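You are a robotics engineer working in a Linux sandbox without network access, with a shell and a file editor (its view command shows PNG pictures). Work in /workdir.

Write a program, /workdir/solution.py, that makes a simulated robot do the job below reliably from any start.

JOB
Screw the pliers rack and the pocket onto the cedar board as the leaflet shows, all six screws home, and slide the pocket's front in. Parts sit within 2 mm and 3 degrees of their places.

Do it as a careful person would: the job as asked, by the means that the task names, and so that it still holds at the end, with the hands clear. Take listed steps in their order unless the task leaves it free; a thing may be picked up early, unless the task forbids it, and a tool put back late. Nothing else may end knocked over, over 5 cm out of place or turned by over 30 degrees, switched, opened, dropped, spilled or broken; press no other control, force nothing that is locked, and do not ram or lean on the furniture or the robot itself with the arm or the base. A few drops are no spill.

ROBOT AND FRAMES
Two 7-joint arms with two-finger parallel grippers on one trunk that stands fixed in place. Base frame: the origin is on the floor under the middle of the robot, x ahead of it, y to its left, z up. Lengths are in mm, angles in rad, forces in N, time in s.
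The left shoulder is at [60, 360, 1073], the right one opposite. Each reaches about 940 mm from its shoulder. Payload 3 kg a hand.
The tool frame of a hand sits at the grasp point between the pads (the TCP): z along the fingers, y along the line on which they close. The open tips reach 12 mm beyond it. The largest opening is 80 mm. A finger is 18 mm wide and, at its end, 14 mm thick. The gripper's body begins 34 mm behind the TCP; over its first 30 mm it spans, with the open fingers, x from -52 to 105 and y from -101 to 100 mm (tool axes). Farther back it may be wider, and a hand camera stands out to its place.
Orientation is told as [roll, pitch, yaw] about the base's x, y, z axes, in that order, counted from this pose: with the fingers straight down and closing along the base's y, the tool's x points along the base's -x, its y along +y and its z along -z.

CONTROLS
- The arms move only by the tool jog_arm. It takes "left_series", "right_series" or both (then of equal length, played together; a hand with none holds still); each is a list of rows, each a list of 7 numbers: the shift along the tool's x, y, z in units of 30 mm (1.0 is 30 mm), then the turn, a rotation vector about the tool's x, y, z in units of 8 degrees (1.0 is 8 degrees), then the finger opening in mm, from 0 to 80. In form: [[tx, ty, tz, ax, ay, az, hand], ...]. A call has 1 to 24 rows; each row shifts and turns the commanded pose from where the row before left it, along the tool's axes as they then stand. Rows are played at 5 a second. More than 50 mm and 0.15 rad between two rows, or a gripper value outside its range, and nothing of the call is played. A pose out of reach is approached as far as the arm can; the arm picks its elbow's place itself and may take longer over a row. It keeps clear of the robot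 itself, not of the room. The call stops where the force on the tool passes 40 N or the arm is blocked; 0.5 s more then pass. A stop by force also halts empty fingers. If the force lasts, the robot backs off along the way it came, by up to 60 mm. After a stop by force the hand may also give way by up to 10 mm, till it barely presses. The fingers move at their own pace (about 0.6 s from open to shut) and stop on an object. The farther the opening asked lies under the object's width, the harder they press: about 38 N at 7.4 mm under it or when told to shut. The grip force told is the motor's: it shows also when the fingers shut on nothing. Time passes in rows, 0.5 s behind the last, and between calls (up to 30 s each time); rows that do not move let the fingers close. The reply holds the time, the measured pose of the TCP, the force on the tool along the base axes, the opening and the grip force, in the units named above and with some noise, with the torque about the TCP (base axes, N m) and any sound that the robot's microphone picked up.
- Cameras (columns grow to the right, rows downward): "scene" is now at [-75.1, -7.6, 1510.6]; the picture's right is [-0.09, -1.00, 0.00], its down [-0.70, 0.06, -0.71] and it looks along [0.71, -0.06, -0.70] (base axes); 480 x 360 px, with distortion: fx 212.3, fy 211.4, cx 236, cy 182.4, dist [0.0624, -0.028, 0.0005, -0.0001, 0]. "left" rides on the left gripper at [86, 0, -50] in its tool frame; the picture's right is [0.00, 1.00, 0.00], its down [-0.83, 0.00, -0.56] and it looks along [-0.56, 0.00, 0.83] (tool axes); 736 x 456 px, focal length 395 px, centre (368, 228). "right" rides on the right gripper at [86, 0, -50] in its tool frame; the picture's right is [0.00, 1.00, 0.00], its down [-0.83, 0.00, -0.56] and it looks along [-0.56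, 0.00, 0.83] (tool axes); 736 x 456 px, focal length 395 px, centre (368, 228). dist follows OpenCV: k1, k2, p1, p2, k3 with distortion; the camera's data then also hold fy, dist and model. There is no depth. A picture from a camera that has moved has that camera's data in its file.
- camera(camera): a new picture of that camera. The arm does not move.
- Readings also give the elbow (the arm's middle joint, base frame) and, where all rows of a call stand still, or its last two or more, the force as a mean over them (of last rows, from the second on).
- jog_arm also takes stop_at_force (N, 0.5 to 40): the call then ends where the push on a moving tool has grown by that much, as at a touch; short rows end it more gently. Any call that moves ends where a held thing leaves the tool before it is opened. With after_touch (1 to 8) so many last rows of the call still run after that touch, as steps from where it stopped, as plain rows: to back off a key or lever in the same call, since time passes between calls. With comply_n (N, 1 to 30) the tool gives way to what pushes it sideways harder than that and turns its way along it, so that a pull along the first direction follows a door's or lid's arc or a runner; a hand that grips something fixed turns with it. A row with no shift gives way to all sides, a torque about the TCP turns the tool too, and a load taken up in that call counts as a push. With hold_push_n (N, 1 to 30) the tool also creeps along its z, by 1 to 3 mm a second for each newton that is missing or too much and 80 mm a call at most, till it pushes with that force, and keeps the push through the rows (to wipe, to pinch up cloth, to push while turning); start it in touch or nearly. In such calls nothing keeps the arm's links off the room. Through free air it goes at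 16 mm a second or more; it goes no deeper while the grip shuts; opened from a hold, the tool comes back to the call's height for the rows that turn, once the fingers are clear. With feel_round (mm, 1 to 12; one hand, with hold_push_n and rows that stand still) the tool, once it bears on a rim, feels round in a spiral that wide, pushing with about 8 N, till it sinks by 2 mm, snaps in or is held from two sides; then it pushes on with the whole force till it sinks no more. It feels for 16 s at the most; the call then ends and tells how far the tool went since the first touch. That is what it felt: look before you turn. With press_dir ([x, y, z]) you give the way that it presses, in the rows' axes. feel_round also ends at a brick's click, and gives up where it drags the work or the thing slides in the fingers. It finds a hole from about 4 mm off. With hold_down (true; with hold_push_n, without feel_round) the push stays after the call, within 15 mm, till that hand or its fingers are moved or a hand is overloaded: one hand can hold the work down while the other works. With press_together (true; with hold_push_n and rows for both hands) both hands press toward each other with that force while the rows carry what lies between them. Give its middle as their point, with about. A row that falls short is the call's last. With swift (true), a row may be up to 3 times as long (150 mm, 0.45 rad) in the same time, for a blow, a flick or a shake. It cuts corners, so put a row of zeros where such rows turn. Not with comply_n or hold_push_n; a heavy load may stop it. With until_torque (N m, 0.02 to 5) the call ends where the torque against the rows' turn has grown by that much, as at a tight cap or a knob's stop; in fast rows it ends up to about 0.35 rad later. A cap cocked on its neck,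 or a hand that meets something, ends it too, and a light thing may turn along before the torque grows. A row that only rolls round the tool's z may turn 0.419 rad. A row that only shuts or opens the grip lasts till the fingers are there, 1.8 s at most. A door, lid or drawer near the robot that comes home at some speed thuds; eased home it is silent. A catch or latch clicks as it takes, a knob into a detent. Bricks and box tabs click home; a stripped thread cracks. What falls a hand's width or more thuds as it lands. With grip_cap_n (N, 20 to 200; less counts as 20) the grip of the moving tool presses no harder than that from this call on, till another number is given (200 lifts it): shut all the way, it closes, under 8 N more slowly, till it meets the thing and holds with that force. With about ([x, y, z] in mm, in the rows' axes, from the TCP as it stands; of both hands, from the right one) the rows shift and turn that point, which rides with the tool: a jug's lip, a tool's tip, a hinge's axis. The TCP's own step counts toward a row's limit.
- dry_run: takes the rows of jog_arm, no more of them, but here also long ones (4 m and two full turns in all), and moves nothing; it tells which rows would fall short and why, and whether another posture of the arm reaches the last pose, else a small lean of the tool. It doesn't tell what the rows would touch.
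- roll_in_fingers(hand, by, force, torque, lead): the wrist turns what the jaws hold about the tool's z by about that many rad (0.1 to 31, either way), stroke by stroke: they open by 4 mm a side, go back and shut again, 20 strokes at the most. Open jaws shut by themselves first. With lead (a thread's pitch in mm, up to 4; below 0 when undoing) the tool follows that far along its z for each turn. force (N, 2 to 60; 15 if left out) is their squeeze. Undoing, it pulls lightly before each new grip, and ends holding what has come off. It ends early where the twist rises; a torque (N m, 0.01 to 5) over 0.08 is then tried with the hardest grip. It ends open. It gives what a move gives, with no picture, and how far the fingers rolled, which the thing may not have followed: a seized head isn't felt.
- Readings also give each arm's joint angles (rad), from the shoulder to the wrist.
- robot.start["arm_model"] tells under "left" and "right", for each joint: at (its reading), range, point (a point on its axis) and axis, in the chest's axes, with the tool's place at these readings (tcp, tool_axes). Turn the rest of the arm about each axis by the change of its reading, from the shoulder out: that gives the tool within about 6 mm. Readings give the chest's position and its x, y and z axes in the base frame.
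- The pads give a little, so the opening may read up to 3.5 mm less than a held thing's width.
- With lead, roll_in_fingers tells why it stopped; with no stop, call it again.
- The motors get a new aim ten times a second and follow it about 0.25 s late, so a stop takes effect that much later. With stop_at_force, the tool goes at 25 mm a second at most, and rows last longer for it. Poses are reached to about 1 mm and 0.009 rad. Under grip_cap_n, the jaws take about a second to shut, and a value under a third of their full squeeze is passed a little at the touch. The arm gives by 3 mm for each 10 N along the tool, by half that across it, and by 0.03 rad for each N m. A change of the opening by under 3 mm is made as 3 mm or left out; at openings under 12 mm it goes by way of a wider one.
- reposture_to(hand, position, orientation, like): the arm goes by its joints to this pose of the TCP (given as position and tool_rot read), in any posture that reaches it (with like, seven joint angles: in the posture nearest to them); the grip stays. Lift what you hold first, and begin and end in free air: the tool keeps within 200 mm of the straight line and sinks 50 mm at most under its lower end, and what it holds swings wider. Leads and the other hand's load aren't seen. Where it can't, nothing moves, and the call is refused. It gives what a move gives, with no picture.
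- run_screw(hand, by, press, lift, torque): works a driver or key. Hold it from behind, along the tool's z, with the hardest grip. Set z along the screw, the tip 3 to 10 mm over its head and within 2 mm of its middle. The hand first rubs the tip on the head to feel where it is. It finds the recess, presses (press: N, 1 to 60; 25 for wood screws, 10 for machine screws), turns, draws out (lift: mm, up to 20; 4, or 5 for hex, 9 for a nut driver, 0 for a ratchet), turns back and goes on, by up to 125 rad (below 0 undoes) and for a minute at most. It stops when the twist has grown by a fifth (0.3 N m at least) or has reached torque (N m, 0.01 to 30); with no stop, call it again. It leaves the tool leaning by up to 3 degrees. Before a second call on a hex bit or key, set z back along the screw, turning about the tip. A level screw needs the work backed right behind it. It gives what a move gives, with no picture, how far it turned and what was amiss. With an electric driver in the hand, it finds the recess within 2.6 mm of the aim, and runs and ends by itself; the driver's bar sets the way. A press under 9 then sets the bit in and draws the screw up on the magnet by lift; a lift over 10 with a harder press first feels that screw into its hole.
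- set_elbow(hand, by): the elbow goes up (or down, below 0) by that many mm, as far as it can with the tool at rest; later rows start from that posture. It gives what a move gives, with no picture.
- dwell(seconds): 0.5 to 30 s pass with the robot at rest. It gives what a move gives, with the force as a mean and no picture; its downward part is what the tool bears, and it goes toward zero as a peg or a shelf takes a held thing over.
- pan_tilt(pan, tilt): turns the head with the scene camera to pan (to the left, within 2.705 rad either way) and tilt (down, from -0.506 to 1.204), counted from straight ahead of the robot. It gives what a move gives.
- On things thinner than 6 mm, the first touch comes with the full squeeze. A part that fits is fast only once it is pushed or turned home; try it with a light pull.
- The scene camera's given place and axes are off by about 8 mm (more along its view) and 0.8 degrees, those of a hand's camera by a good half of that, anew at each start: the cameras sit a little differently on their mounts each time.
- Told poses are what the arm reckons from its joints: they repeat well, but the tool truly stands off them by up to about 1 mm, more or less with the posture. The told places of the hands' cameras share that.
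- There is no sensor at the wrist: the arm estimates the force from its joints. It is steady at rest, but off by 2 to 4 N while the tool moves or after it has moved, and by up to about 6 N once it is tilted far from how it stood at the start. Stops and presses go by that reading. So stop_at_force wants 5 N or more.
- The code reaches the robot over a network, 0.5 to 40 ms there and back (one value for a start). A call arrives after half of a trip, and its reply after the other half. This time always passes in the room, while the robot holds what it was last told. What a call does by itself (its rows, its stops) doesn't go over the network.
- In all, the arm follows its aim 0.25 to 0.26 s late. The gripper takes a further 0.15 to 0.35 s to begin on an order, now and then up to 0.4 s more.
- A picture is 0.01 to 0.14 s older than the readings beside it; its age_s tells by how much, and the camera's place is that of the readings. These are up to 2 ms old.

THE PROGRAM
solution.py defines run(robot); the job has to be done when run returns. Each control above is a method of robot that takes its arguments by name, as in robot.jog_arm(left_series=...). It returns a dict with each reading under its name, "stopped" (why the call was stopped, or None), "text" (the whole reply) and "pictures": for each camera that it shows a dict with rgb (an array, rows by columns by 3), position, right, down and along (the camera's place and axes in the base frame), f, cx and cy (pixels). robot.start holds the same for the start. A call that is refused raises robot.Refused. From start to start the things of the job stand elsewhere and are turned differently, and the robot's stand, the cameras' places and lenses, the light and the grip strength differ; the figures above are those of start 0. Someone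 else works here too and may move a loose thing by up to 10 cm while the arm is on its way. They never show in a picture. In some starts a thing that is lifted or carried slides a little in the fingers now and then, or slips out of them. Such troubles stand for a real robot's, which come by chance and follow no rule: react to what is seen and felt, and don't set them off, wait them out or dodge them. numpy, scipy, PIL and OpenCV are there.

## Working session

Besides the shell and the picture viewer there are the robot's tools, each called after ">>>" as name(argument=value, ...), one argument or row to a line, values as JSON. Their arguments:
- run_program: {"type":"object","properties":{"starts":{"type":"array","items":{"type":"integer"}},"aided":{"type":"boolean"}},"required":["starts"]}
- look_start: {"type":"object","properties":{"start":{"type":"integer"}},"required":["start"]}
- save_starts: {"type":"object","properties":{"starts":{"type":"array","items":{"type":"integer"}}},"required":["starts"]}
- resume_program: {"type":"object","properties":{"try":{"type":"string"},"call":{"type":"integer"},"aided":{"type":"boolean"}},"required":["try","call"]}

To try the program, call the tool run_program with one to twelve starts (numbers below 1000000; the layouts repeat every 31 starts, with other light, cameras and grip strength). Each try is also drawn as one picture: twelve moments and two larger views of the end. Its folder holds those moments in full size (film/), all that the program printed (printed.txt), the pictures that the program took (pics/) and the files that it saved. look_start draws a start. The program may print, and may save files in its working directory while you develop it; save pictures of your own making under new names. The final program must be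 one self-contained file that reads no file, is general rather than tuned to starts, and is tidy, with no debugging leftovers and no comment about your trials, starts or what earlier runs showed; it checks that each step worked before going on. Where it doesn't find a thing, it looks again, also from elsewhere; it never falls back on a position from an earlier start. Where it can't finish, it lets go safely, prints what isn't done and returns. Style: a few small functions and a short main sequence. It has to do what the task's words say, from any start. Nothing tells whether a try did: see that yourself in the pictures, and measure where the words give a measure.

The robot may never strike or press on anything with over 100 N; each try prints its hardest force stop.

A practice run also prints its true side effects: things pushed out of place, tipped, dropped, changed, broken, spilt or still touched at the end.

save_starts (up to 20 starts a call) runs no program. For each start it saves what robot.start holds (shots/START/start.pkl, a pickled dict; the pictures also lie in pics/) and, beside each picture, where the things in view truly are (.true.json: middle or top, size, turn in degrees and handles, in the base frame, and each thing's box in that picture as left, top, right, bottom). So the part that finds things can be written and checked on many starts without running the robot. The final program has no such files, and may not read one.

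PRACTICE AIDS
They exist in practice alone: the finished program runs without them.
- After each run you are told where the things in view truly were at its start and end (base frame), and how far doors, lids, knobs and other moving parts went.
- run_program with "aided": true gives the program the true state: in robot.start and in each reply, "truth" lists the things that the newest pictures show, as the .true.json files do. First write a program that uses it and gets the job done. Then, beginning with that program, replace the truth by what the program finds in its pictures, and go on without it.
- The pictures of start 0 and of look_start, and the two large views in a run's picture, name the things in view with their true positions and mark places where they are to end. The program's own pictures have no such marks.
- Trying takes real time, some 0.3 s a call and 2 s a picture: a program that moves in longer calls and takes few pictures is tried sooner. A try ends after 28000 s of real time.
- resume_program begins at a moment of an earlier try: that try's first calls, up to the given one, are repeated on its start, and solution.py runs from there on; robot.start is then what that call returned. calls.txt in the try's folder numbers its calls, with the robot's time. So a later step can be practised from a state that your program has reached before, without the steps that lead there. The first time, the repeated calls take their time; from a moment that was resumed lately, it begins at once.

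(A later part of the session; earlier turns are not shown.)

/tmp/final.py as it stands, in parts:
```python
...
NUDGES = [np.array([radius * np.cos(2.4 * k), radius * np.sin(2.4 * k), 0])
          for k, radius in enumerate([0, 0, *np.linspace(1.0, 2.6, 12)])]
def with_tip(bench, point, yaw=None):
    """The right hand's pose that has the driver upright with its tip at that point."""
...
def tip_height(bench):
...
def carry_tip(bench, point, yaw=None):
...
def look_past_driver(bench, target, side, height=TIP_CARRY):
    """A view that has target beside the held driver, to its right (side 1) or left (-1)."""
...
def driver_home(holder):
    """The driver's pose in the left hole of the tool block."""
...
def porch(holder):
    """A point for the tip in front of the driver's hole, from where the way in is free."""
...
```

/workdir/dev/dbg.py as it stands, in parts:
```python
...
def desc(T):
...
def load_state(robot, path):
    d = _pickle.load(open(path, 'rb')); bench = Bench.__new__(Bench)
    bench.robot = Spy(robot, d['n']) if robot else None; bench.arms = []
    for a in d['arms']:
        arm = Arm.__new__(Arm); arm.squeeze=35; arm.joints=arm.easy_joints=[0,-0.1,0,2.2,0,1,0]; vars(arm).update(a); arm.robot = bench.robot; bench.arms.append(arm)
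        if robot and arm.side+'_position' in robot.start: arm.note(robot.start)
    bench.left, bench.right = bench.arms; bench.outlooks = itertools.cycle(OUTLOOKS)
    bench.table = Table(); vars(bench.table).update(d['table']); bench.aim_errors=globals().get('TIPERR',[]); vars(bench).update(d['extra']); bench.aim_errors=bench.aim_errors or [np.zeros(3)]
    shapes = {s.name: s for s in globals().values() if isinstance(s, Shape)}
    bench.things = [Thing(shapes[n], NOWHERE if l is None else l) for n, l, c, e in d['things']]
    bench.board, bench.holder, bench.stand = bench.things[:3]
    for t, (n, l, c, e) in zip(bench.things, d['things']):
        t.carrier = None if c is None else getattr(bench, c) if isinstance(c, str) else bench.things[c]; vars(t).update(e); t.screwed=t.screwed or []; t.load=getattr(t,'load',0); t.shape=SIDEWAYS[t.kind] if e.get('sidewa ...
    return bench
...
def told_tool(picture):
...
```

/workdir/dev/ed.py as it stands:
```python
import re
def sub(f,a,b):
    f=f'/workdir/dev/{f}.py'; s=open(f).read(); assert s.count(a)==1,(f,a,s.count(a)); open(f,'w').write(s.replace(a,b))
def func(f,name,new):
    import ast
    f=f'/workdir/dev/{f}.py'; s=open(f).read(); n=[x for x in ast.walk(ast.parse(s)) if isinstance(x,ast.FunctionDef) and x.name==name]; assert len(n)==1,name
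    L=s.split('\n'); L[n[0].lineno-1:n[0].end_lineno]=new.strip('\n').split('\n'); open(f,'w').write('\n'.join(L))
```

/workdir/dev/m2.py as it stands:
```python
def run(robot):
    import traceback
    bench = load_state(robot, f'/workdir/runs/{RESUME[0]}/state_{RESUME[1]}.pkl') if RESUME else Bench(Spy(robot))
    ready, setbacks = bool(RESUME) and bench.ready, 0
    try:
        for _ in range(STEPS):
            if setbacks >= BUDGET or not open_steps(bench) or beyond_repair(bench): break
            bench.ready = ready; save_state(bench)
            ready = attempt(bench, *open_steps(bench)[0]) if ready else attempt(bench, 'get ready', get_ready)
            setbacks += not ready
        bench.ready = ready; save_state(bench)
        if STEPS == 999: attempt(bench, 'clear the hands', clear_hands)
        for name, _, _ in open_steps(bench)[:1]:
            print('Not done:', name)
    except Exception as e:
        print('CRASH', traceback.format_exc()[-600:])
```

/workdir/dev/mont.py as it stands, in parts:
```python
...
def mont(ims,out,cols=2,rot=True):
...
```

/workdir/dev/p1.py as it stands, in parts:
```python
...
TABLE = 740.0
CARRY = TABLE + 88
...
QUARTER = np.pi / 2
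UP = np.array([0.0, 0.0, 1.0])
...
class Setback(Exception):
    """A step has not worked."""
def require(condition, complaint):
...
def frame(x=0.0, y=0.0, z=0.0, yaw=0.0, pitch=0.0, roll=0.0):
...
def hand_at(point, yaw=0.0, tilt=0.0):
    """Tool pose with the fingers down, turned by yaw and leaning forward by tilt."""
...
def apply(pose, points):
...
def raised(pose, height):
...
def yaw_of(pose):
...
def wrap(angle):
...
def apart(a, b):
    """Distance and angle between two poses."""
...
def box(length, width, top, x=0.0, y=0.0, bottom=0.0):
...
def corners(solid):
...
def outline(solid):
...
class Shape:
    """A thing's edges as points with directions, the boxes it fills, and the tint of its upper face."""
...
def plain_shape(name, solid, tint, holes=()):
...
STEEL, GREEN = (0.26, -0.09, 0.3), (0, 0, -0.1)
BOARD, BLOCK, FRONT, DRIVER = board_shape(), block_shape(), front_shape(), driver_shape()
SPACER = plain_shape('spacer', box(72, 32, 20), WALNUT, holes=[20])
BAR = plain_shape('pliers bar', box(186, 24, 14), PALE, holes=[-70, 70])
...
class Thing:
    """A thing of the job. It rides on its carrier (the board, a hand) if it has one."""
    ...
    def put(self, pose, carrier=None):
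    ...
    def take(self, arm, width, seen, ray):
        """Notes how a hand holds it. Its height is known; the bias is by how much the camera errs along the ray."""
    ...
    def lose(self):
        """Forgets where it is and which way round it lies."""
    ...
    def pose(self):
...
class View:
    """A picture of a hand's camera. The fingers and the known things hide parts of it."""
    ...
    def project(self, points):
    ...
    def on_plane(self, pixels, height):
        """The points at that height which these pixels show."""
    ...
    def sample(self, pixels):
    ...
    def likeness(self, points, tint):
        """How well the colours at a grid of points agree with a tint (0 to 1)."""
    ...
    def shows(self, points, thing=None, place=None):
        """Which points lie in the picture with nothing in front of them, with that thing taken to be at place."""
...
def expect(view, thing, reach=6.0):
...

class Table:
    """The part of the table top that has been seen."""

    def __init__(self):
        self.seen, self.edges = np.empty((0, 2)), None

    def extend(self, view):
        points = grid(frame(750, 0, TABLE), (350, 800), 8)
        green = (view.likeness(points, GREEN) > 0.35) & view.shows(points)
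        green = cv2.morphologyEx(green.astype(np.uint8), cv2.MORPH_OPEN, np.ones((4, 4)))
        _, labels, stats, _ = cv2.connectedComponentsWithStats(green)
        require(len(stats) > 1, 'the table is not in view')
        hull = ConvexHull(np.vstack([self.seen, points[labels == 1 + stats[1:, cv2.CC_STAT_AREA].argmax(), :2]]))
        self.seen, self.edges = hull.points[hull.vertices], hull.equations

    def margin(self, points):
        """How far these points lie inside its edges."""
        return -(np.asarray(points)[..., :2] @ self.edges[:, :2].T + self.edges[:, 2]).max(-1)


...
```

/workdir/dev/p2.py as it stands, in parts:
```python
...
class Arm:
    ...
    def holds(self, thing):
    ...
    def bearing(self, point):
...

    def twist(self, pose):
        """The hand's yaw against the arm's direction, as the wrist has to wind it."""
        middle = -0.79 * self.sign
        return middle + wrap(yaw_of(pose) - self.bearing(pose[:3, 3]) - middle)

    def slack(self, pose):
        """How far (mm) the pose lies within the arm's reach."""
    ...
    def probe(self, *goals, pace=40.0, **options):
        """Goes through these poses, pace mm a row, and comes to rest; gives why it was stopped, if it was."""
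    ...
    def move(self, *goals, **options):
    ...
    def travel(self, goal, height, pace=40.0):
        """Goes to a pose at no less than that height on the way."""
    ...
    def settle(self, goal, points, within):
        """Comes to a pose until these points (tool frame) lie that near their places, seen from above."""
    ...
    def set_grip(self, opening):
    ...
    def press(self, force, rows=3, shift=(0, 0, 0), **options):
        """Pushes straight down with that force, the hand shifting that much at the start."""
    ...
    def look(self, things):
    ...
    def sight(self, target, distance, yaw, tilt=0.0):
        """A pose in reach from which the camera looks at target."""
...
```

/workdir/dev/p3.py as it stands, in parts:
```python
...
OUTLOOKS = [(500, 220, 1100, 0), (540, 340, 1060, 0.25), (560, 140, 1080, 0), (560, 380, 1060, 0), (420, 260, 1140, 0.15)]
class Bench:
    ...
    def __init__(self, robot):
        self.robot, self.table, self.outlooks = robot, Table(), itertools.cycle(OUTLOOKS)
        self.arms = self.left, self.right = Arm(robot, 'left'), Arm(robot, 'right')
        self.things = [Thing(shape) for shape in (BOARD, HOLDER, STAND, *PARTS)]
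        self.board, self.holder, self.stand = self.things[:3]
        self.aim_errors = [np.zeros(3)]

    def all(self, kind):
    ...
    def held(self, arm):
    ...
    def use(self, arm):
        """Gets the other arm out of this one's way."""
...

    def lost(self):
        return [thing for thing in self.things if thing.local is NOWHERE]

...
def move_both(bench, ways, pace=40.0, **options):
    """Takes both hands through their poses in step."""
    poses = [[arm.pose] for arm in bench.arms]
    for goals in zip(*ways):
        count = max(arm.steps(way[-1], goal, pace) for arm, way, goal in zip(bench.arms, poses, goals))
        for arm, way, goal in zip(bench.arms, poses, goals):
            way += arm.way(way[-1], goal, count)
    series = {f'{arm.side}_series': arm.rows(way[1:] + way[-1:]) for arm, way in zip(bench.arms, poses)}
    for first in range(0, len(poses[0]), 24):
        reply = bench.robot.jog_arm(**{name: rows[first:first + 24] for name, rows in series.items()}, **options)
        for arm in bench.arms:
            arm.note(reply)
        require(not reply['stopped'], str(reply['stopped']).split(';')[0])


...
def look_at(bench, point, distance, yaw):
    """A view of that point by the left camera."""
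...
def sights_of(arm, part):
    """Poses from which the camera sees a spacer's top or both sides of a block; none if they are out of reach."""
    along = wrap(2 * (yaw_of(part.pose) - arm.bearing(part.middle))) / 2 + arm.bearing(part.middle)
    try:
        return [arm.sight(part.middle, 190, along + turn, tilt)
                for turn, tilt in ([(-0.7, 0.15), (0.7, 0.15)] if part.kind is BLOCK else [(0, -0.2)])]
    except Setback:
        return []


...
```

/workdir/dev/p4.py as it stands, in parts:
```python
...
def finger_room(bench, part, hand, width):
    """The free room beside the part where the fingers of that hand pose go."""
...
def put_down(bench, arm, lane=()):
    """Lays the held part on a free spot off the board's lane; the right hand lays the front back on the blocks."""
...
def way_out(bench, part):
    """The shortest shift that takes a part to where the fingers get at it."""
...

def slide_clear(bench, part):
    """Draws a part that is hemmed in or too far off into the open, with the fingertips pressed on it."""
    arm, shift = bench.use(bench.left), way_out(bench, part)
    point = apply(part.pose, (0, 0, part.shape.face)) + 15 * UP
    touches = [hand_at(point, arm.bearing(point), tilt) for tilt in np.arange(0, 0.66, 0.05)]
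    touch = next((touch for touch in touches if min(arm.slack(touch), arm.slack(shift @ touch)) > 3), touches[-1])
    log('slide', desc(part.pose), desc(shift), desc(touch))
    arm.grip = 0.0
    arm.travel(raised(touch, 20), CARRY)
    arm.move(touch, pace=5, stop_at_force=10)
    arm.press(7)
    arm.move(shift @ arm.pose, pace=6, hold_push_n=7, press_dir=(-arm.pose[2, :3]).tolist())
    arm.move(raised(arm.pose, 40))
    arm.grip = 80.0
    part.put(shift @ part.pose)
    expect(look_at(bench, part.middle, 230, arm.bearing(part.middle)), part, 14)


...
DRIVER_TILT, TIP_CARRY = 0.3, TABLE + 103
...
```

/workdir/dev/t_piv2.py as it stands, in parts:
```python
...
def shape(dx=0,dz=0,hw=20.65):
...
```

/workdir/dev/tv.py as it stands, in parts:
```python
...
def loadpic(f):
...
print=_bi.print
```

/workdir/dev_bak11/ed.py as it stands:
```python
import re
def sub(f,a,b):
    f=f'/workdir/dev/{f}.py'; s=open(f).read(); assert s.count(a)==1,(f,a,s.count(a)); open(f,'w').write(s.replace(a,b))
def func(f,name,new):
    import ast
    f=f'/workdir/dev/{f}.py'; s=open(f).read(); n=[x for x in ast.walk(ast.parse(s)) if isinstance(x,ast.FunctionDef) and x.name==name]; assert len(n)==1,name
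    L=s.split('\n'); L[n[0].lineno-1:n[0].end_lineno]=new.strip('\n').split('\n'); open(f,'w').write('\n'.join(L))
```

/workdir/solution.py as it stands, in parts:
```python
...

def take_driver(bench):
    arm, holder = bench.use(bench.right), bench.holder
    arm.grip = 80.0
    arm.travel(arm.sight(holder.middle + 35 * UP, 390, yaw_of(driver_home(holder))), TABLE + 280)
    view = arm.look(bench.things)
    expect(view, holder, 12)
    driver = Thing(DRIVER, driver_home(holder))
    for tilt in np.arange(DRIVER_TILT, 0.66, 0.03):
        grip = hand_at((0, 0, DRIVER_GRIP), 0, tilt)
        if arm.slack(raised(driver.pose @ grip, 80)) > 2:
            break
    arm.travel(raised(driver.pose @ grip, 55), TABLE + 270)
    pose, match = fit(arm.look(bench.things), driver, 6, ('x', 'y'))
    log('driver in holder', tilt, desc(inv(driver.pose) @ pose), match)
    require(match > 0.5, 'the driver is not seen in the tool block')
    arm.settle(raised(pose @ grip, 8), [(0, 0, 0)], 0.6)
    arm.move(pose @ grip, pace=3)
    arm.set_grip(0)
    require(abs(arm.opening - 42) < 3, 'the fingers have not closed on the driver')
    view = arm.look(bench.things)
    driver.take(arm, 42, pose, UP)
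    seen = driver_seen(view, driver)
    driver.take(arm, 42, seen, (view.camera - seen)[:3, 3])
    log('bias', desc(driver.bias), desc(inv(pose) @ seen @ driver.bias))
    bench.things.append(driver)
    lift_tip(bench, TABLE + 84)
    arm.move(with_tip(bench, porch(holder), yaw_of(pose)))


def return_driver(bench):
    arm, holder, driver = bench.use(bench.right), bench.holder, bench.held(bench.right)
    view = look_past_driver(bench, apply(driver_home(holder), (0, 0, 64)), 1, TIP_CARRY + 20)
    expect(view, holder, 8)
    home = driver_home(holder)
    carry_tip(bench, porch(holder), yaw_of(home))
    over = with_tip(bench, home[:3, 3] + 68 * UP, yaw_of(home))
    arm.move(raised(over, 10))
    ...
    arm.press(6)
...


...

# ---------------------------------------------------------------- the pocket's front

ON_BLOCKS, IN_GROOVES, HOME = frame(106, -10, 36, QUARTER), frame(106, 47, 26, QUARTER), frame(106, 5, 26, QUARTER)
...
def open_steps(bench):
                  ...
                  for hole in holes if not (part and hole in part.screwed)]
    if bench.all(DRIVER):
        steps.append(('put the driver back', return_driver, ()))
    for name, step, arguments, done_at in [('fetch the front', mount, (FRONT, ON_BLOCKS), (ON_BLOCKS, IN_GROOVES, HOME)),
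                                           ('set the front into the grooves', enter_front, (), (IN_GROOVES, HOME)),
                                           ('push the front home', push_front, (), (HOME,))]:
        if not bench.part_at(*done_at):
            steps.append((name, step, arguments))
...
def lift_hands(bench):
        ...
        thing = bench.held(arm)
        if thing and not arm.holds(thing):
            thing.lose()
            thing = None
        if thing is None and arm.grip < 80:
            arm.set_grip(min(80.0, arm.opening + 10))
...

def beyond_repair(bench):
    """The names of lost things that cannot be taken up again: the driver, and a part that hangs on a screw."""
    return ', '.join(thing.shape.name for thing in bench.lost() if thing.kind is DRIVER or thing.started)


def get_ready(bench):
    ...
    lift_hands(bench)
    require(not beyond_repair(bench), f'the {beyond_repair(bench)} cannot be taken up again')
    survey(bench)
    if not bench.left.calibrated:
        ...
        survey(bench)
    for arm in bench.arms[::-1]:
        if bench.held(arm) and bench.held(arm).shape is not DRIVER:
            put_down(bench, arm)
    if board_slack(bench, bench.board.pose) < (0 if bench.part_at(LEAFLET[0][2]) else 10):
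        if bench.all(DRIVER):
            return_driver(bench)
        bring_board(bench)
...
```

```bash
cd /workdir/dev; python3 - <<'E'
from ed import *
sub('p1','''class Table:
    """The part of the table top that has been seen."""
''','''def largest_patch(mask, finest):
    """The largest connected part of a mask, leaving out what is finer than that."""
    coarse = cv2.morphologyEx(mask.astype(np.uint8), cv2.MORPH_OPEN, np.ones((finest, finest)))
    labels = cv2.connectedComponents(coarse)[1]
    return labels == 1 + np.bincount(labels.ravel(), minlength=2)[1:].argmax()


class Table:
    """The part of the table top that has been seen."""
''')
sub('p1','''        green = (view.likeness(points, GREEN) > 0.35) & view.shows(points)
        green = cv2.morphologyEx(green.astype(np.uint8), cv2.MORPH_OPEN, np.ones((4, 4)))
        _, labels, stats, _ = cv2.connectedComponentsWithStats(green)
        require(len(stats) > 1, 'the table is not in view')
        hull = ConvexHull(np.vstack([self.seen, points[labels == 1 + stats[1:, cv2.CC_STAT_AREA].argmax(), :2]]))
''','''        green = largest_patch((view.likeness(points, GREEN) > 0.35) & view.shows(points), 4)
        require(green.any(), 'the table is not in view')
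        hull = ConvexHull(np.vstack([self.seen, points[green, :2]]))
''')
sub('p1','''SPACER = plain_shape(''','''FALLEN_DRIVER = Shape('driver', [box(107, 42, 42)], outline(box(107, 42, 42)) + [((-166, 0, 21), (-54, 0, 21))])
SPACER = plain_shape(''')
sub('p3','''        self.aim_errors = [np.zeros(3)]
''','''        self.aim_errors, self.driver_astray = [np.zeros(3)], False
''')
func('p4','slide_clear','''
def touch_down(arm, touch, force):
    """Comes down with shut fingers till their tips bear on something with that force."""
    arm.grip = 0.0
    arm.travel(raised(touch, 20), CARRY + 20)
    arm.probe(touch, pace=5, stop_at_force=10)
    arm.press(force)


def lift_off(arm):
    arm.move(raised(arm.pose, 40))
    arm.grip = 80.0


def slide_clear(bench, part):
    """Draws a part that is hemmed in or too far off into the open, with the fingertips pressed on it."""
    arm, shift, spare = bench.use(bench.left), way_out(bench, part), part.shape.size[0] / 2 - 13
    points = apply(part.pose, [(x, 0, part.shape.face + 15) for x in (0, -spare, spare)])
    touches = [hand_at(point, arm.bearing(point) + np.pi, -tilt) for point in points for tilt in np.arange(0, 0.9, 0.05)]
    touch = max(touches, key=lambda touch: min(arm.slack(touch), arm.slack(shift @ touch), 3))
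    log('slide', desc(part.pose), desc(shift), desc(touch), arm.slack(touch))
    touch_down(arm, touch, 7)
    arm.move(shift @ arm.pose, pace=6, hold_push_n=7, press_dir=(-arm.pose[2, :3]).tolist())
    lift_off(arm)
    part.put(shift @ part.pose)
    expect(look_at(bench, part.middle, 230, arm.bearing(part.middle)), part, 14)


def fingertips_on(arm, part, x, y):
    """The upright hand's pose just over that place of a long part's top, with the fingers side by side along it."""
    point = apply(part.pose, (x, y, part.shape.size[2] + 15))
    return hand_at(point, arm.facing(part))


def tip_over(arm, part, side):
    """Rolls a long part onto its next face, toward +y or -y of its frame, with the fingertips on its upper edge."""
    _, width, height = part.shape.size
    inset = min(8, width / 3)
    touch_down(arm, fingertips_on(arm, part, 0, side * (width / 2 - inset + 9)), 6)
    angles = np.linspace(0, np.arctan2(width, height) + 0.25, 14)
    arc = [part.pose[:3, :3] @ (0, side * (inset - inset * np.cos(a) + height * np.sin(a)),
                                inset * np.sin(a) + height * np.cos(a) - height) for a in angles]
    arm.move(*[frame(*shift) @ arm.pose for shift in arc])
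    lift_off(arm)
    part.put(part.pose @ frame(y=side * (width + height) / 2))
''')
sub('p2','''    def twist(self, pose):''','''    def facing(self, thing, turn=QUARTER):
        """Of the two yaws at that turn to a thing's length, the one nearer to the arm's direction."""
        ahead = self.bearing(thing.middle)
        return ahead + wrap(2 * (yaw_of(thing.pose) + turn - ahead)) / 2

    def twist(self, pose):''')
sub('p3','''    along = wrap(2 * (yaw_of(part.pose) - arm.bearing(part.middle))) / 2 + arm.bearing(part.middle)
    try:
        return [arm.sight(part.middle, 190, along + turn, tilt)''','''    try:
        return [arm.sight(part.middle, 190, arm.facing(part, 0) + turn, tilt)''')
func('p5','return_driver','''
def stow_driver(bench):
    """Stands the held driver in its hole, feeling for it, and takes the hand away."""
    arm, driver, home = bench.right, bench.held(bench.right), driver_home(bench.holder)
    carry_tip(bench, porch(bench.holder), yaw_of(home))
    for nudge in NUDGES[1:]:
        over = with_tip(bench, home[:3, 3] + 2 * nudge + 68 * UP, yaw_of(home))
        arm.move(raised(over, 10))
        arm.settle(over, [driver.local[:3, 3]], 0.4)
        if not arm.probe(raised(over, -14), pace=2, stop_at_force=10):
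            break
    require(tip_height(bench) < home[2, 3] + 58, 'the driver does not find its hole')
    arm.move(raised(arm.pose, home[2, 3] + 7 - tip_height(bench)), pace=5, stop_at_force=15)
    arm.press(6)
    log('returned', tip_height(bench) - home[2, 3])
    require(tip_height(bench) < home[2, 3] + 6, 'the driver has not gone into its hole')
    arm.set_grip(80)
    bench.things.remove(driver)
    arm.move(arm.pose @ frame(z=-60), pace=15)
    arm.travel(arm.rest, TABLE + 270)


def return_driver(bench):
    bench.use(bench.right)
    view = look_past_driver(bench, apply(driver_home(bench.holder), (0, 0, 64)), 1, TIP_CARRY + 20)
    expect(view, bench.holder, 8)
    stow_driver(bench)
''')
sub('p5','''def take_driver(bench):
    arm, holder = bench.use(bench.right), bench.holder
    arm.grip = 80.0
    arm.travel(arm.sight(holder.middle + 35 * UP, 390, yaw_of(driver_home(holder))), TABLE + 280)
    view = arm.look(bench.things)
    expect(view, holder, 12)
''','''def see_holder(bench):
    arm, holder = bench.use(bench.right), bench.holder
    arm.grip = 80.0
    arm.travel(arm.sight(holder.middle + 35 * UP, 390, yaw_of(driver_home(holder))), TABLE + 280)
    expect(arm.look(bench.things), holder, 12)


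def take_driver(bench):
    arm, holder = bench.right, bench.holder
    see_holder(bench)
''')
sub('p5','''# ---------------------------------------------------------------- the pocket's front
''','''# ---------------------------------------------------------------- a driver that has slipped out of the fingers

AXIS = frame(-166.5, 0, 21, pitch=QUARTER)  # the driver's own frame in that of a fallen one with the red end up
SIDE_GRIPS = [hand_at((4, 0, 33), yaw, tilt) for tilt in (-0.2, -0.45) for yaw in (0, np.pi)]
ROSE = np.array([[np.cos(a), np.sin(a)] for a in np.linspace(0, 2 * np.pi, 24, endpoint=False)]).T


def orange_pixels(view):
    red, green, blue = np.moveaxis(np.log((view.image + 6) / view.arm.table_colour), -1, 0)
    return np.argwhere(largest_patch((red - blue > 1.2) & (green - blue > 0.3), 3))[:, ::-1]


def spot_driver(bench):
    """Roughly where the fallen driver lies."""
    arm = bench.use(bench.right)
    arm.grip = 80.0
    for x, y, z, tilt in OUTLOOKS:
        arm.travel(hand_at((x, -y, z), 0, tilt), TABLE + 280)
        view = arm.look(bench.things)
        if len(orange_pixels(view)) > 700:
            return view.on_plane(orange_pixels(view).mean(0), TABLE + 30)
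    raise Setback('the driver is not found')


def body_pose(views, point):
    """The pose of the driver's square body at which it covers the orange patches of the views."""
    patches_seen = [orange_pixels(view) for view in views]
    require(min(map(len, patches_seen)) > 1500, 'the driver is not where it should be')
    extents = np.ravel([(pixels @ ROSE).max(0) for pixels in patches_seen])

    def misses(numbers):
        body = apply(frame(*numbers), corners(box(105, 39.5, 19.75, bottom=-19.75)))
        return np.ravel([(view.project(body) @ ROSE).max(0) for view in views]) - extents

    results = [least_squares(misses, [*point, yaw, 0, 0], loss='soft_l1', x_scale='jac') for yaw in range(3)]
    best = min(results, key=lambda result: result.cost)
    log('body', desc(frame(*best.x)), np.percentile(np.abs(best.fun), [50, 90]).round(1))
    require(np.median(np.abs(best.fun)) < 3, 'the driver is not seen well')
    return frame(*best.x)


def red_over_green(views, body):
    """How well the views show the way bar's red end above the nose of a body at that pose, and its green end below."""
    ends = apply(body, [[(x, y, side * z) for x in (-68, -65) for y in (-2, 2) for z in (17, 20)] for side in (1, -1)])
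    redness = np.mean([np.log(view.sample(view.project(ends)) + 10) @ (1, -2, 1) for view in views], axis=(0, 2))
    return redness[0] - redness[1]


def see_driver(bench, point):
    """Looks at the fallen driver. Gives it, and how many quarter turns toward its -y would bring the red end up."""
    arm, views = bench.right, []
    for turn in (-0.6, 0.6):
        arm.travel(arm.sight(point, 310, arm.bearing(point) + turn), TABLE + 230)
        views.append(arm.look(bench.things))
    rolls, body = [frame(roll=QUARTER * k) for k in range(4)], body_pose(views, point)
    log('ends', [round(red_over_green(views, body @ frame(yaw=yaw) @ roll), 2) for yaw in (0, np.pi) for roll in rolls])
    body = max((body @ frame(yaw=yaw) @ roll for yaw in (0, np.pi) for roll in rolls),
               key=lambda pose: red_over_green(views, pose))
    turns = max(range(4), key=lambda k: (body @ rolls[k])[2, 2])
    return Thing(FALLEN_DRIVER, body @ rolls[turns] @ frame(z=-21)), turns


def room_for(bench, fallen):
    """How much room there is to roll the fallen driver and to take it up."""
    arm, others = bench.right, [thing for thing in bench.things if thing.carrier is None]
    return min(bench.table.margin(fallen.points).min(), norm(fallen.middle - bench.holder.middle) - 140,
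               arm.slack(fallen.pose @ SIDE_GRIPS[0]), *map(fallen.gap, others))


def lift_driver(bench, fallen):
    """Takes the fallen driver by the middle of its body, if it can with the tip on the camera's side."""
    arm = bench.right
    hand = max((fallen.pose @ grip for grip in SIDE_GRIPS), key=lambda hand: min(arm.slack(hand), 3))
    arm.grip = 42 + 2 * np.clip(finger_room(bench, fallen, hand, 42) - 18, 5, 15)
    arm.travel(raised(hand, 50), TABLE + 230)
    arm.probe(hand, pace=5, stop_at_force=15)
    arm.set_grip(0)
    require(abs(arm.opening - 42) < 3, 'the fingers have not closed on the driver')
    driver = Thing(DRIVER, fallen.pose @ AXIS)
    driver.take(arm, 42, driver.pose, UP)
    bench.things.append(driver)
    arm.move(raised(arm.pose, 70), pace=10)


def lay_driver(bench):
    """Lays the driver, which is held from the side, on the roomiest spot; gives where its body lies."""
    arm, driver = bench.right, bench.held(bench.right)
    grip = AXIS @ inv(driver.local)
    spots = [frame(x, y, TABLE, QUARTER * k / 2) for x in range(560, 780, 20) for y in range(-640, -200, 20)
             for k in range(8)]
    spot = max((spot for spot in spots if arm.slack(spot @ grip) > 10),
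               key=lambda spot: min(room_for(bench, Thing(FALLEN_DRIVER, spot)), 110) - 0.02 * apart(spot, arm.pose)[0])
    log('lay', desc(spot), room_for(bench, Thing(FALLEN_DRIVER, spot)))
    arm.travel(raised(spot @ grip, 20), TABLE + 230, 25)
    arm.probe(spot @ grip, pace=3, stop_at_force=8)
    arm.set_grip(70)
    bench.things.remove(driver)
    lift_off(arm)
    return apply(spot, 21 * UP)


def recover_driver(bench):
    """Lays the fallen driver in the open, rolls its red end up, presses the green end in and stands it in its hole."""
    arm = bench.right
    point = lay_driver(bench) if bench.held(arm) else spot_driver(bench)
    see_holder(bench)
    for _ in range(10):
        fallen, turns = see_driver(bench, point)
        slope, point = np.arccos(fallen.pose[2, 2]), fallen.middle
        log('fallen', desc(fallen.pose), turns, round(slope, 3), round(room_for(bench, fallen)))
        if room_for(bench, fallen) < 45:
            lift_driver(bench, fallen)
            point = lay_driver(bench)
        elif turns:
            tip_over(arm, fallen, -1 if turns == 1 else 1)
            point = fallen.middle
        elif abs(fallen.pose[2, 0]) > 0.035:
            touch_down(arm, fingertips_on(arm, fallen, -36, 0), 30)
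            lift_off(arm)
        else:
            fallen.put(frame(*point[:2], TABLE, yaw_of(fallen.pose)))
            lift_driver(bench, fallen)
            arm.travel(with_tip(bench, (*point[:2], TABLE + 160)), TABLE + 300, 15)
            stow_driver(bench)
            bench.driver_astray = False
            return
    raise Setback('the driver does not come to lie with its red end up')


# ---------------------------------------------------------------- the pocket's front
''')
sub('p5','''        if thing and not arm.holds(thing):
            thing.lose()
            thing = None
''','''        if thing and not arm.holds(thing):
            bench.drop(thing)
            thing = None
''')
sub('p3','''    def lost(self):''','''    def drop(self, thing):
        """Notes that a thing has slipped out of the fingers."""
        thing.lose()
        if thing.kind is DRIVER:
            self.things.remove(thing)
            self.driver_astray = True

    def lost(self):''')
func('p5','beyond_repair','''
def beyond_repair(bench):
    """Whether a part that already hangs on a screw has been lost."""
    return any(thing.started for thing in bench.lost())
''')
sub('p5','''    require(not beyond_repair(bench), f'the {beyond_repair(bench)} cannot be taken up again')
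''','')
sub('p5','''    for arm in bench.arms[::-1]:
        if bench.held(arm) and bench.held(arm).shape is not DRIVER:
            put_down(bench, arm)
''','''    for arm in bench.arms[::-1]:
        if bench.held(arm) and bench.held(arm).shape is not DRIVER:
            put_down(bench, arm)
    if bench.driver_astray:
        recover_driver(bench)
''')
sub('p5','''    for arm in bench.arms:
        if bench.held(arm):
            return_driver(bench) if bench.held(arm).shape is DRIVER else put_down(bench, arm)
''','''    if bench.all(DRIVER):
        lay_driver(bench) if bench.driver_astray else return_driver(bench)
    for arm in bench.arms:
        if bench.held(arm):
            put_down(bench, arm)
''')
sub('dbg',"bench.aim_errors=globals().get('TIPERR',[]);","bench.driver_astray=False; bench.aim_errors=globals().get('TIPERR',[]);")
E
cat > t_fall.py <<'E'
from lk import *
def log(*a): print('   ',*a)
import tv; tv.log=log
for run,src,n,pt in (('062_start213','061_start213',317,(700,-160)),('063_start189','053_start189',325,(730,-260)),('064_start161','050_start161',186,(650,-230))):
    b=load_state(None,f'/workdir/runs/{src}/state_{n}.pkl'); b.things.remove(b.all(DRIVER)[0]); a=b.right; V=[]
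    for f in sorted(glob.glob(f'/workdir/runs/{run}/pics/[1-9]*.png')):
        p=loadpic(f); a.pose=told_tool(p); a.opening=80; V.append(View(p,a,b.things))
    px=orange_pixels(V[0]); point=V[0].on_plane(px.mean(0),TABLE+30); print(run,len(px),point.round())
    a.travel=lambda *x:None; it=iter(V[2:4]); a.look=lambda t:next(it)
    t0=time.time(); F,k=see_driver(b,point); print(desc(F.pose),k,'tip',apply(F.pose,(-166.5,0,21)).round(),'mid',apply(F.pose,(-56.5,0,21)).round(),'room',room_for(b,F),time.time()-t0)
    print([round(a.slack(F.pose@g)) for g in SIDE_GRIPS], b.table.seen.min(0), b.table.seen.max(0))
    t0=time.time(); spots=[frame(x, y, TABLE, QUARTER * k / 2) for x in range(560, 780, 20) for y in range(-640, -200, 20) for k in range(8)]
    r=sorted(((room_for(b,Thing(FALLEN_DRIVER,s)),desc(s)[:4]) for s in spots),reverse=True); print(r[:3],time.time()-t0)
E
python3 t_fall.py
```

```text
Traceback (most recent call last):
  File "/workdir/dev/t_fall.py", line 5, in <module>
    b=load_state(None,f'/workdir/runs/{src}/state_{n}.pkl'); b.things.remove(b.all(DRIVER)[0]); a=b.right; V=[]
                                                                             ~~~~~~~~~~~~~^^^
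IndexError: list index out of range
```

```bash
cd /workdir/dev; sed -i "s/FALLEN_DRIVER = Shape('driver', \[box(107, 42, 42)\], outline/FALLEN_DRIVER = Shape('fallen driver', [box(107, 42, 42)], outline/" p1.py; python3 t_fall.py
```

```text
062_start213 2641 [ 703. -116.  770.]
    body [700.9, -121.3, 783.6, 71.01, 13.6, 83.06] [1.4 5.7]
    ends [np.float64(1.0), np.float64(-0.35), np.float64(-1.0), np.float64(0.35), np.float64(-0.01), np.float64(-0.07), np.float64(0.01), np.float64(0.07)]
[701.7, -126.7, 763.4, 71.01, 13.6, -6.94] 3 tip [ 648. -274.  823.] mid [ 683. -173.  797.] room -55.2523672556747 0.0554356575012207
[69, -66, 28, -66] [ 518. -688.] [1094.  608.]
[(np.float64(63.8793760996269), [720.0, -560.0, 740.0, -90.0]), (np.float64(60.648806933889375), [720.0, -540.0, 740.0, -90.0]), (np.float64(57.98938158350029), [680.0, -500.0, 740.0, 135.0])] 1.6113996505737305
063_start189 2035 [ 745. -257.  770.]
    body [748.6, -257.1, 757.8, -8.37, 6.61, 4.05] [1.5 5. ]
    ends [np.float64(-1.39), np.float64(0.11), np.float64(1.39), np.float64(-0.11), np.float64(-0.22), np.float64(0.16), np.float64(0.22), np.float64(-0.16)]
[746.5, -255.2, 736.9, -8.37, 6.61, 4.05] 2 tip [ 585. -233.  777.] mid [ 693. -249.  764.] room 33.054302849216874 0.056131601333618164
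[36, 114, -18, 130] [ 518. -728.] [1094.  568.]
[(np.float64(72.25490075627765), [660.0, -520.0, 740.0, 135.0]), (np.float64(71.690489991856), [720.0, -540.0, 740.0, 135.0]), (np.float64(71.690489991856), [700.0, -540.0, 740.0, 135.0])] 1.605919361114502
064_start161 2556 [ 742. -159.  770.]
    body [735.5, -158.9, 771.4, 141.72, -18.29, -16.78] [1.6 4. ]
    ends [np.float64(-0.08), np.float64(0.0), np.float64(0.08), np.float64(-0.0), np.float64(-0.6), np.float64(0.8), np.float64(0.6), np.float64(-0.8)]
[734.3, -150.2, 752.3, -38.28, 18.29, 16.78] 3 tip [611. -61. 824.] mid [ 693. -126.  789.] room -45.067911207305315 0.04970431327819824
[68, 120, 28, 142] [ 526. -688.] [1094.  608.]
[(np.float64(57.401364803549086), [720.0, -560.0, 740.0, -90.0]), (np.float64(56.637727390476556), [720.0, -220.0, 740.0, 180.0]), (np.float64(56.617745800714516), [740.0, -220.0, 740.0, 180.0])] 1.9293677806854248
```

```bash
cd /workdir/dev; cat > t_fall2.py <<'E'
from lk import *
ims=[]; SETS=[]
for run,src,n,tr in (('062_start213','061_start213',317,((691,-186,780),(673,-237,780),(699,-136,780))),('063_start189','053_start189',325,((682,-247,761),(629,-240,761),(732,-254,761))),('064_start161','050_start161',186,((689,-115,788),(652,-79,799),(724,-151,777)))):
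    b=load_state(None,f'/workdir/runs/{src}/state_{n}.pkl'); b.things.remove(b.all(DRIVER)[0]); a=b.right; V=[]
    for f in sorted(glob.glob(f'/workdir/runs/{run}/pics/[1-9]*.png')):
        p=loadpic(f); a.pose=told_tool(p); a.opening=80; V.append(View(p,a,b.things))
    d=np.array(tr[2],float)-tr[1]; d/=norm(d); T=frame(*(tr[2]+13.5*d),np.arctan2(d[1],d[0]),-np.arcsin(d[2])); SETS.append((V,T))
    for v in V[1:4]:
        im=v.image.clip(0,255).astype(np.uint8).copy(); px=orange_pixels(v); m=np.zeros(im.shape[:2],np.uint8); m[px[:,1],px[:,0]]=1
        im=cv2.resize(im,None,fx=2,fy=2); m=cv2.resize(m,None,fx=2,fy=2,interpolation=0)
        cv2.drawContours(im,cv2.findContours(m,cv2.RETR_EXTERNAL,1)[0],-1,(0,0,255),1)
        for A,B in outline(box(107,42,21,bottom=-21)):
            u=(v.project(apply(T,[A,B]))*2+.5).round().astype(int); cv2.line(im,tuple(u[0]),tuple(u[1]),(0,255,255),1)
        c=(px.mean(0)*2).astype(int); ims.append(im[max(0,c[1]-170):,max(0,c[0]-210):][:340,:420])
if __name__=='__main__': mont(ims,'/workdir/pics/m.png',cols=3)
E
python3 t_fall2.py
```

```text
(no output)
```

View /workdir/pics/m.png

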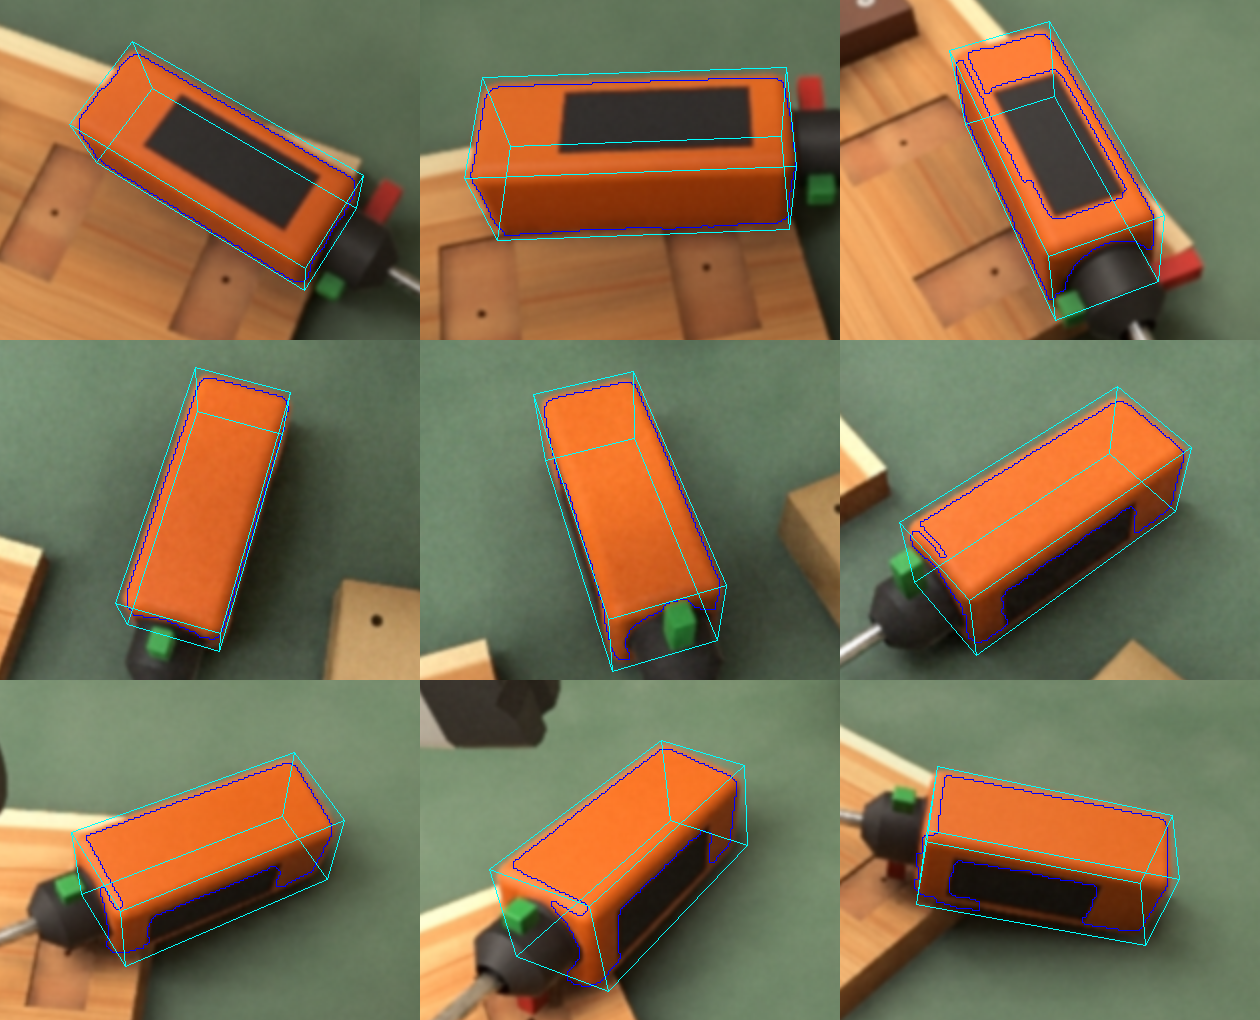

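```bash
cd /workdir/dev; cat > t_fall3.py <<'E'
from t_fall2 import *
def bp(views,point,size):
    extents = np.ravel([(orange_pixels(v) @ ROSE).max(0) for v in views])
    def misses(n):
        body = apply(frame(*n), corners(box(size[0], size[1], size[1]/2, bottom=-size[1]/2)))
        return np.ravel([(view.project(body) @ ROSE).max(0) for view in views]) - extents
    best=min([least_squares(misses, [*point, yaw], loss='soft_l1', x_scale='jac') for yaw in range(3)],key=lambda r:r.cost); return frame(*best.x),np.median(np.abs(best.fun))
def nose(views,body): return np.mean([np.log(v.sample(v.project(apply(body,[[(x,y,10) for x in (-62,-66,-70) for y in (-8,8)]])))+10) for v in views])
for size in ((102,36),(100,34)):
  for V,T in SETS:
    for i,j in ((2,3),(1,2),(1,3),(1,4),(3,4)):
        P,m=bp([V[i],V[j]],T[:3,3]+8,size)
        if P[:3,0]@T[:3,0]<0: P=P@frame(yaw=np.pi)
        print(size,(i,j),desc(inv(T)@P)[:4],round(m,1),np.round([nose([V[i],V[j]],P@frame(yaw=y)) for y in (0,np.pi)],2),np.round([red_over_green([V[i],V[j]],P@frame(roll=QUARTER*k)) for k in range(2)],2))
E
python3 t_fall3.py
```

```text
(102, 36) (2, 3) [-0.0, 1.5, 1.1, 0.65] 1.1 [4.04 5.  ] [0.5  1.96]
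(102, 36) (1, 2) [-0.4, 1.9, 2.0, 0.63] 0.8 [3.9 5.1] [0.46 1.66]
(102, 36) (1, 3) [0.1, 0.8, 0.9, 0.61] 0.9 [3.98 5.08] [0.   1.97]
(102, 36) (1, 4) [0.5, 0.2, -1.4, -0.71] 1.3 [3.89 5.07] [0.03 1.74]
(102, 36) (3, 4) [2.4, -0.1, -2.9, 0.58] 1.2 [4.05 4.97] [0.06 1.81]
(102, 36) (2, 3) [0.2, -0.9, -0.2, -0.4] 0.5 [3.97 4.87] [-1.42 -0.02]
(102, 36) (1, 2) [1.2, -0.8, -1.3, -1.02] 0.6 [3.93 4.8 ] [-1.29 -0.02]
(102, 36) (1, 3) [0.8, -0.7, -0.8, -0.92] 0.5 [4.01 4.83] [-1.14 -0.03]
(102, 36) (1, 4) [0.5, -1.3, 0.3, -0.41] 0.8 [3.93 4.81] [-1.23  0.02]
(102, 36) (3, 4) [0.2, -1.4, 0.4, -0.01] 0.5 [3.95 4.88] [-1.26  0.06]
(102, 36) (2, 3) [-1.0, 4.7, -4.2, -10.11] 1.8 [4.14 4.89] [-0.8   0.49]
(102, 36) (1, 2) [4.4, 7.4, -9.8, -7.05] 2.0 [4.32 4.89] [-0.85  0.47]
(102, 36) (1, 3) [-2.2, 2.1, -2.1, -8.69] 1.8 [4.12 4.86] [-0.47  0.34]
(102, 36) (1, 4) [-1.2, 2.4, -4.0, -5.25] 2.4 [4.32 4.86] [-0.32  0.19]
(102, 36) (3, 4) [-2.3, 0.8, -0.6, -7.07] 2.0 [4.06 4.85] [-0.83  0.13]
(100, 34) (2, 3) [-1.0, 3.0, 4.9, 0.45] 2.1 [4.07 5.  ] [0.42 1.62]
(100, 34) (1, 2) [-1.3, 4.2, 7.0, 0.03] 1.3 [3.92 5.11] [0.4  1.09]
(100, 34) (1, 3) [-1.9, 2.0, 6.2, 0.74] 1.6 [3.96 5.06] [0.01 1.64]
(100, 34) (1, 4) [-1.5, -0.1, 2.6, -1.76] 1.8 [3.88 4.93] [0.03 1.27]
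(100, 34) (3, 4) [0.1, 0.4, 1.5, -1.84] 1.9 [4.02 4.99] [0.06 1.6 ]
(100, 34) (2, 3) [-1.2, -1.5, 3.2, -0.2] 1.8 [4.02 4.86] [-1.28 -0.02]
(100, 34) (1, 2) [-0.8, -0.5, 3.6, -1.03] 1.1 [3.9 4.8] [-1.27 -0.01]
(100, 34) (1, 3) [-0.9, -2.2, 4.3, -1.39] 0.9 [4.12 4.84] [-1.03  0.  ]
(100, 34) (1, 4) [0.3, -2.8, 4.4, -0.02] 1.5 [4.02 4.83] [-1.11  0.16]
(100, 34) (3, 4) [-0.5, -3.9, 4.7, 0.2] 1.5 [3.94 4.88] [-0.99  0.28]
(100, 34) (2, 3) [-1.9, 1.7, -2.0, -8.76] 1.7 [4.13 4.89] [-0.78  0.35]
(100, 34) (1, 2) [1.7, 4.5, -5.7, -6.45] 1.6 [4.31 4.9 ] [-0.6   0.41]
(100, 34) (1, 3) [-3.2, -2.5, 2.7, -8.53] 1.7 [4.1  4.86] [-0.43  0.44]
(100, 34) (1, 4) [-0.8, -0.4, -0.4, -4.51] 2.0 [4.19 4.88] [-0.44  0.28]
(100, 34) (3, 4) [-2.0, -3.8, 4.2, -6.13] 2.0 [3.98 4.86] [-0.79  0.15]
```

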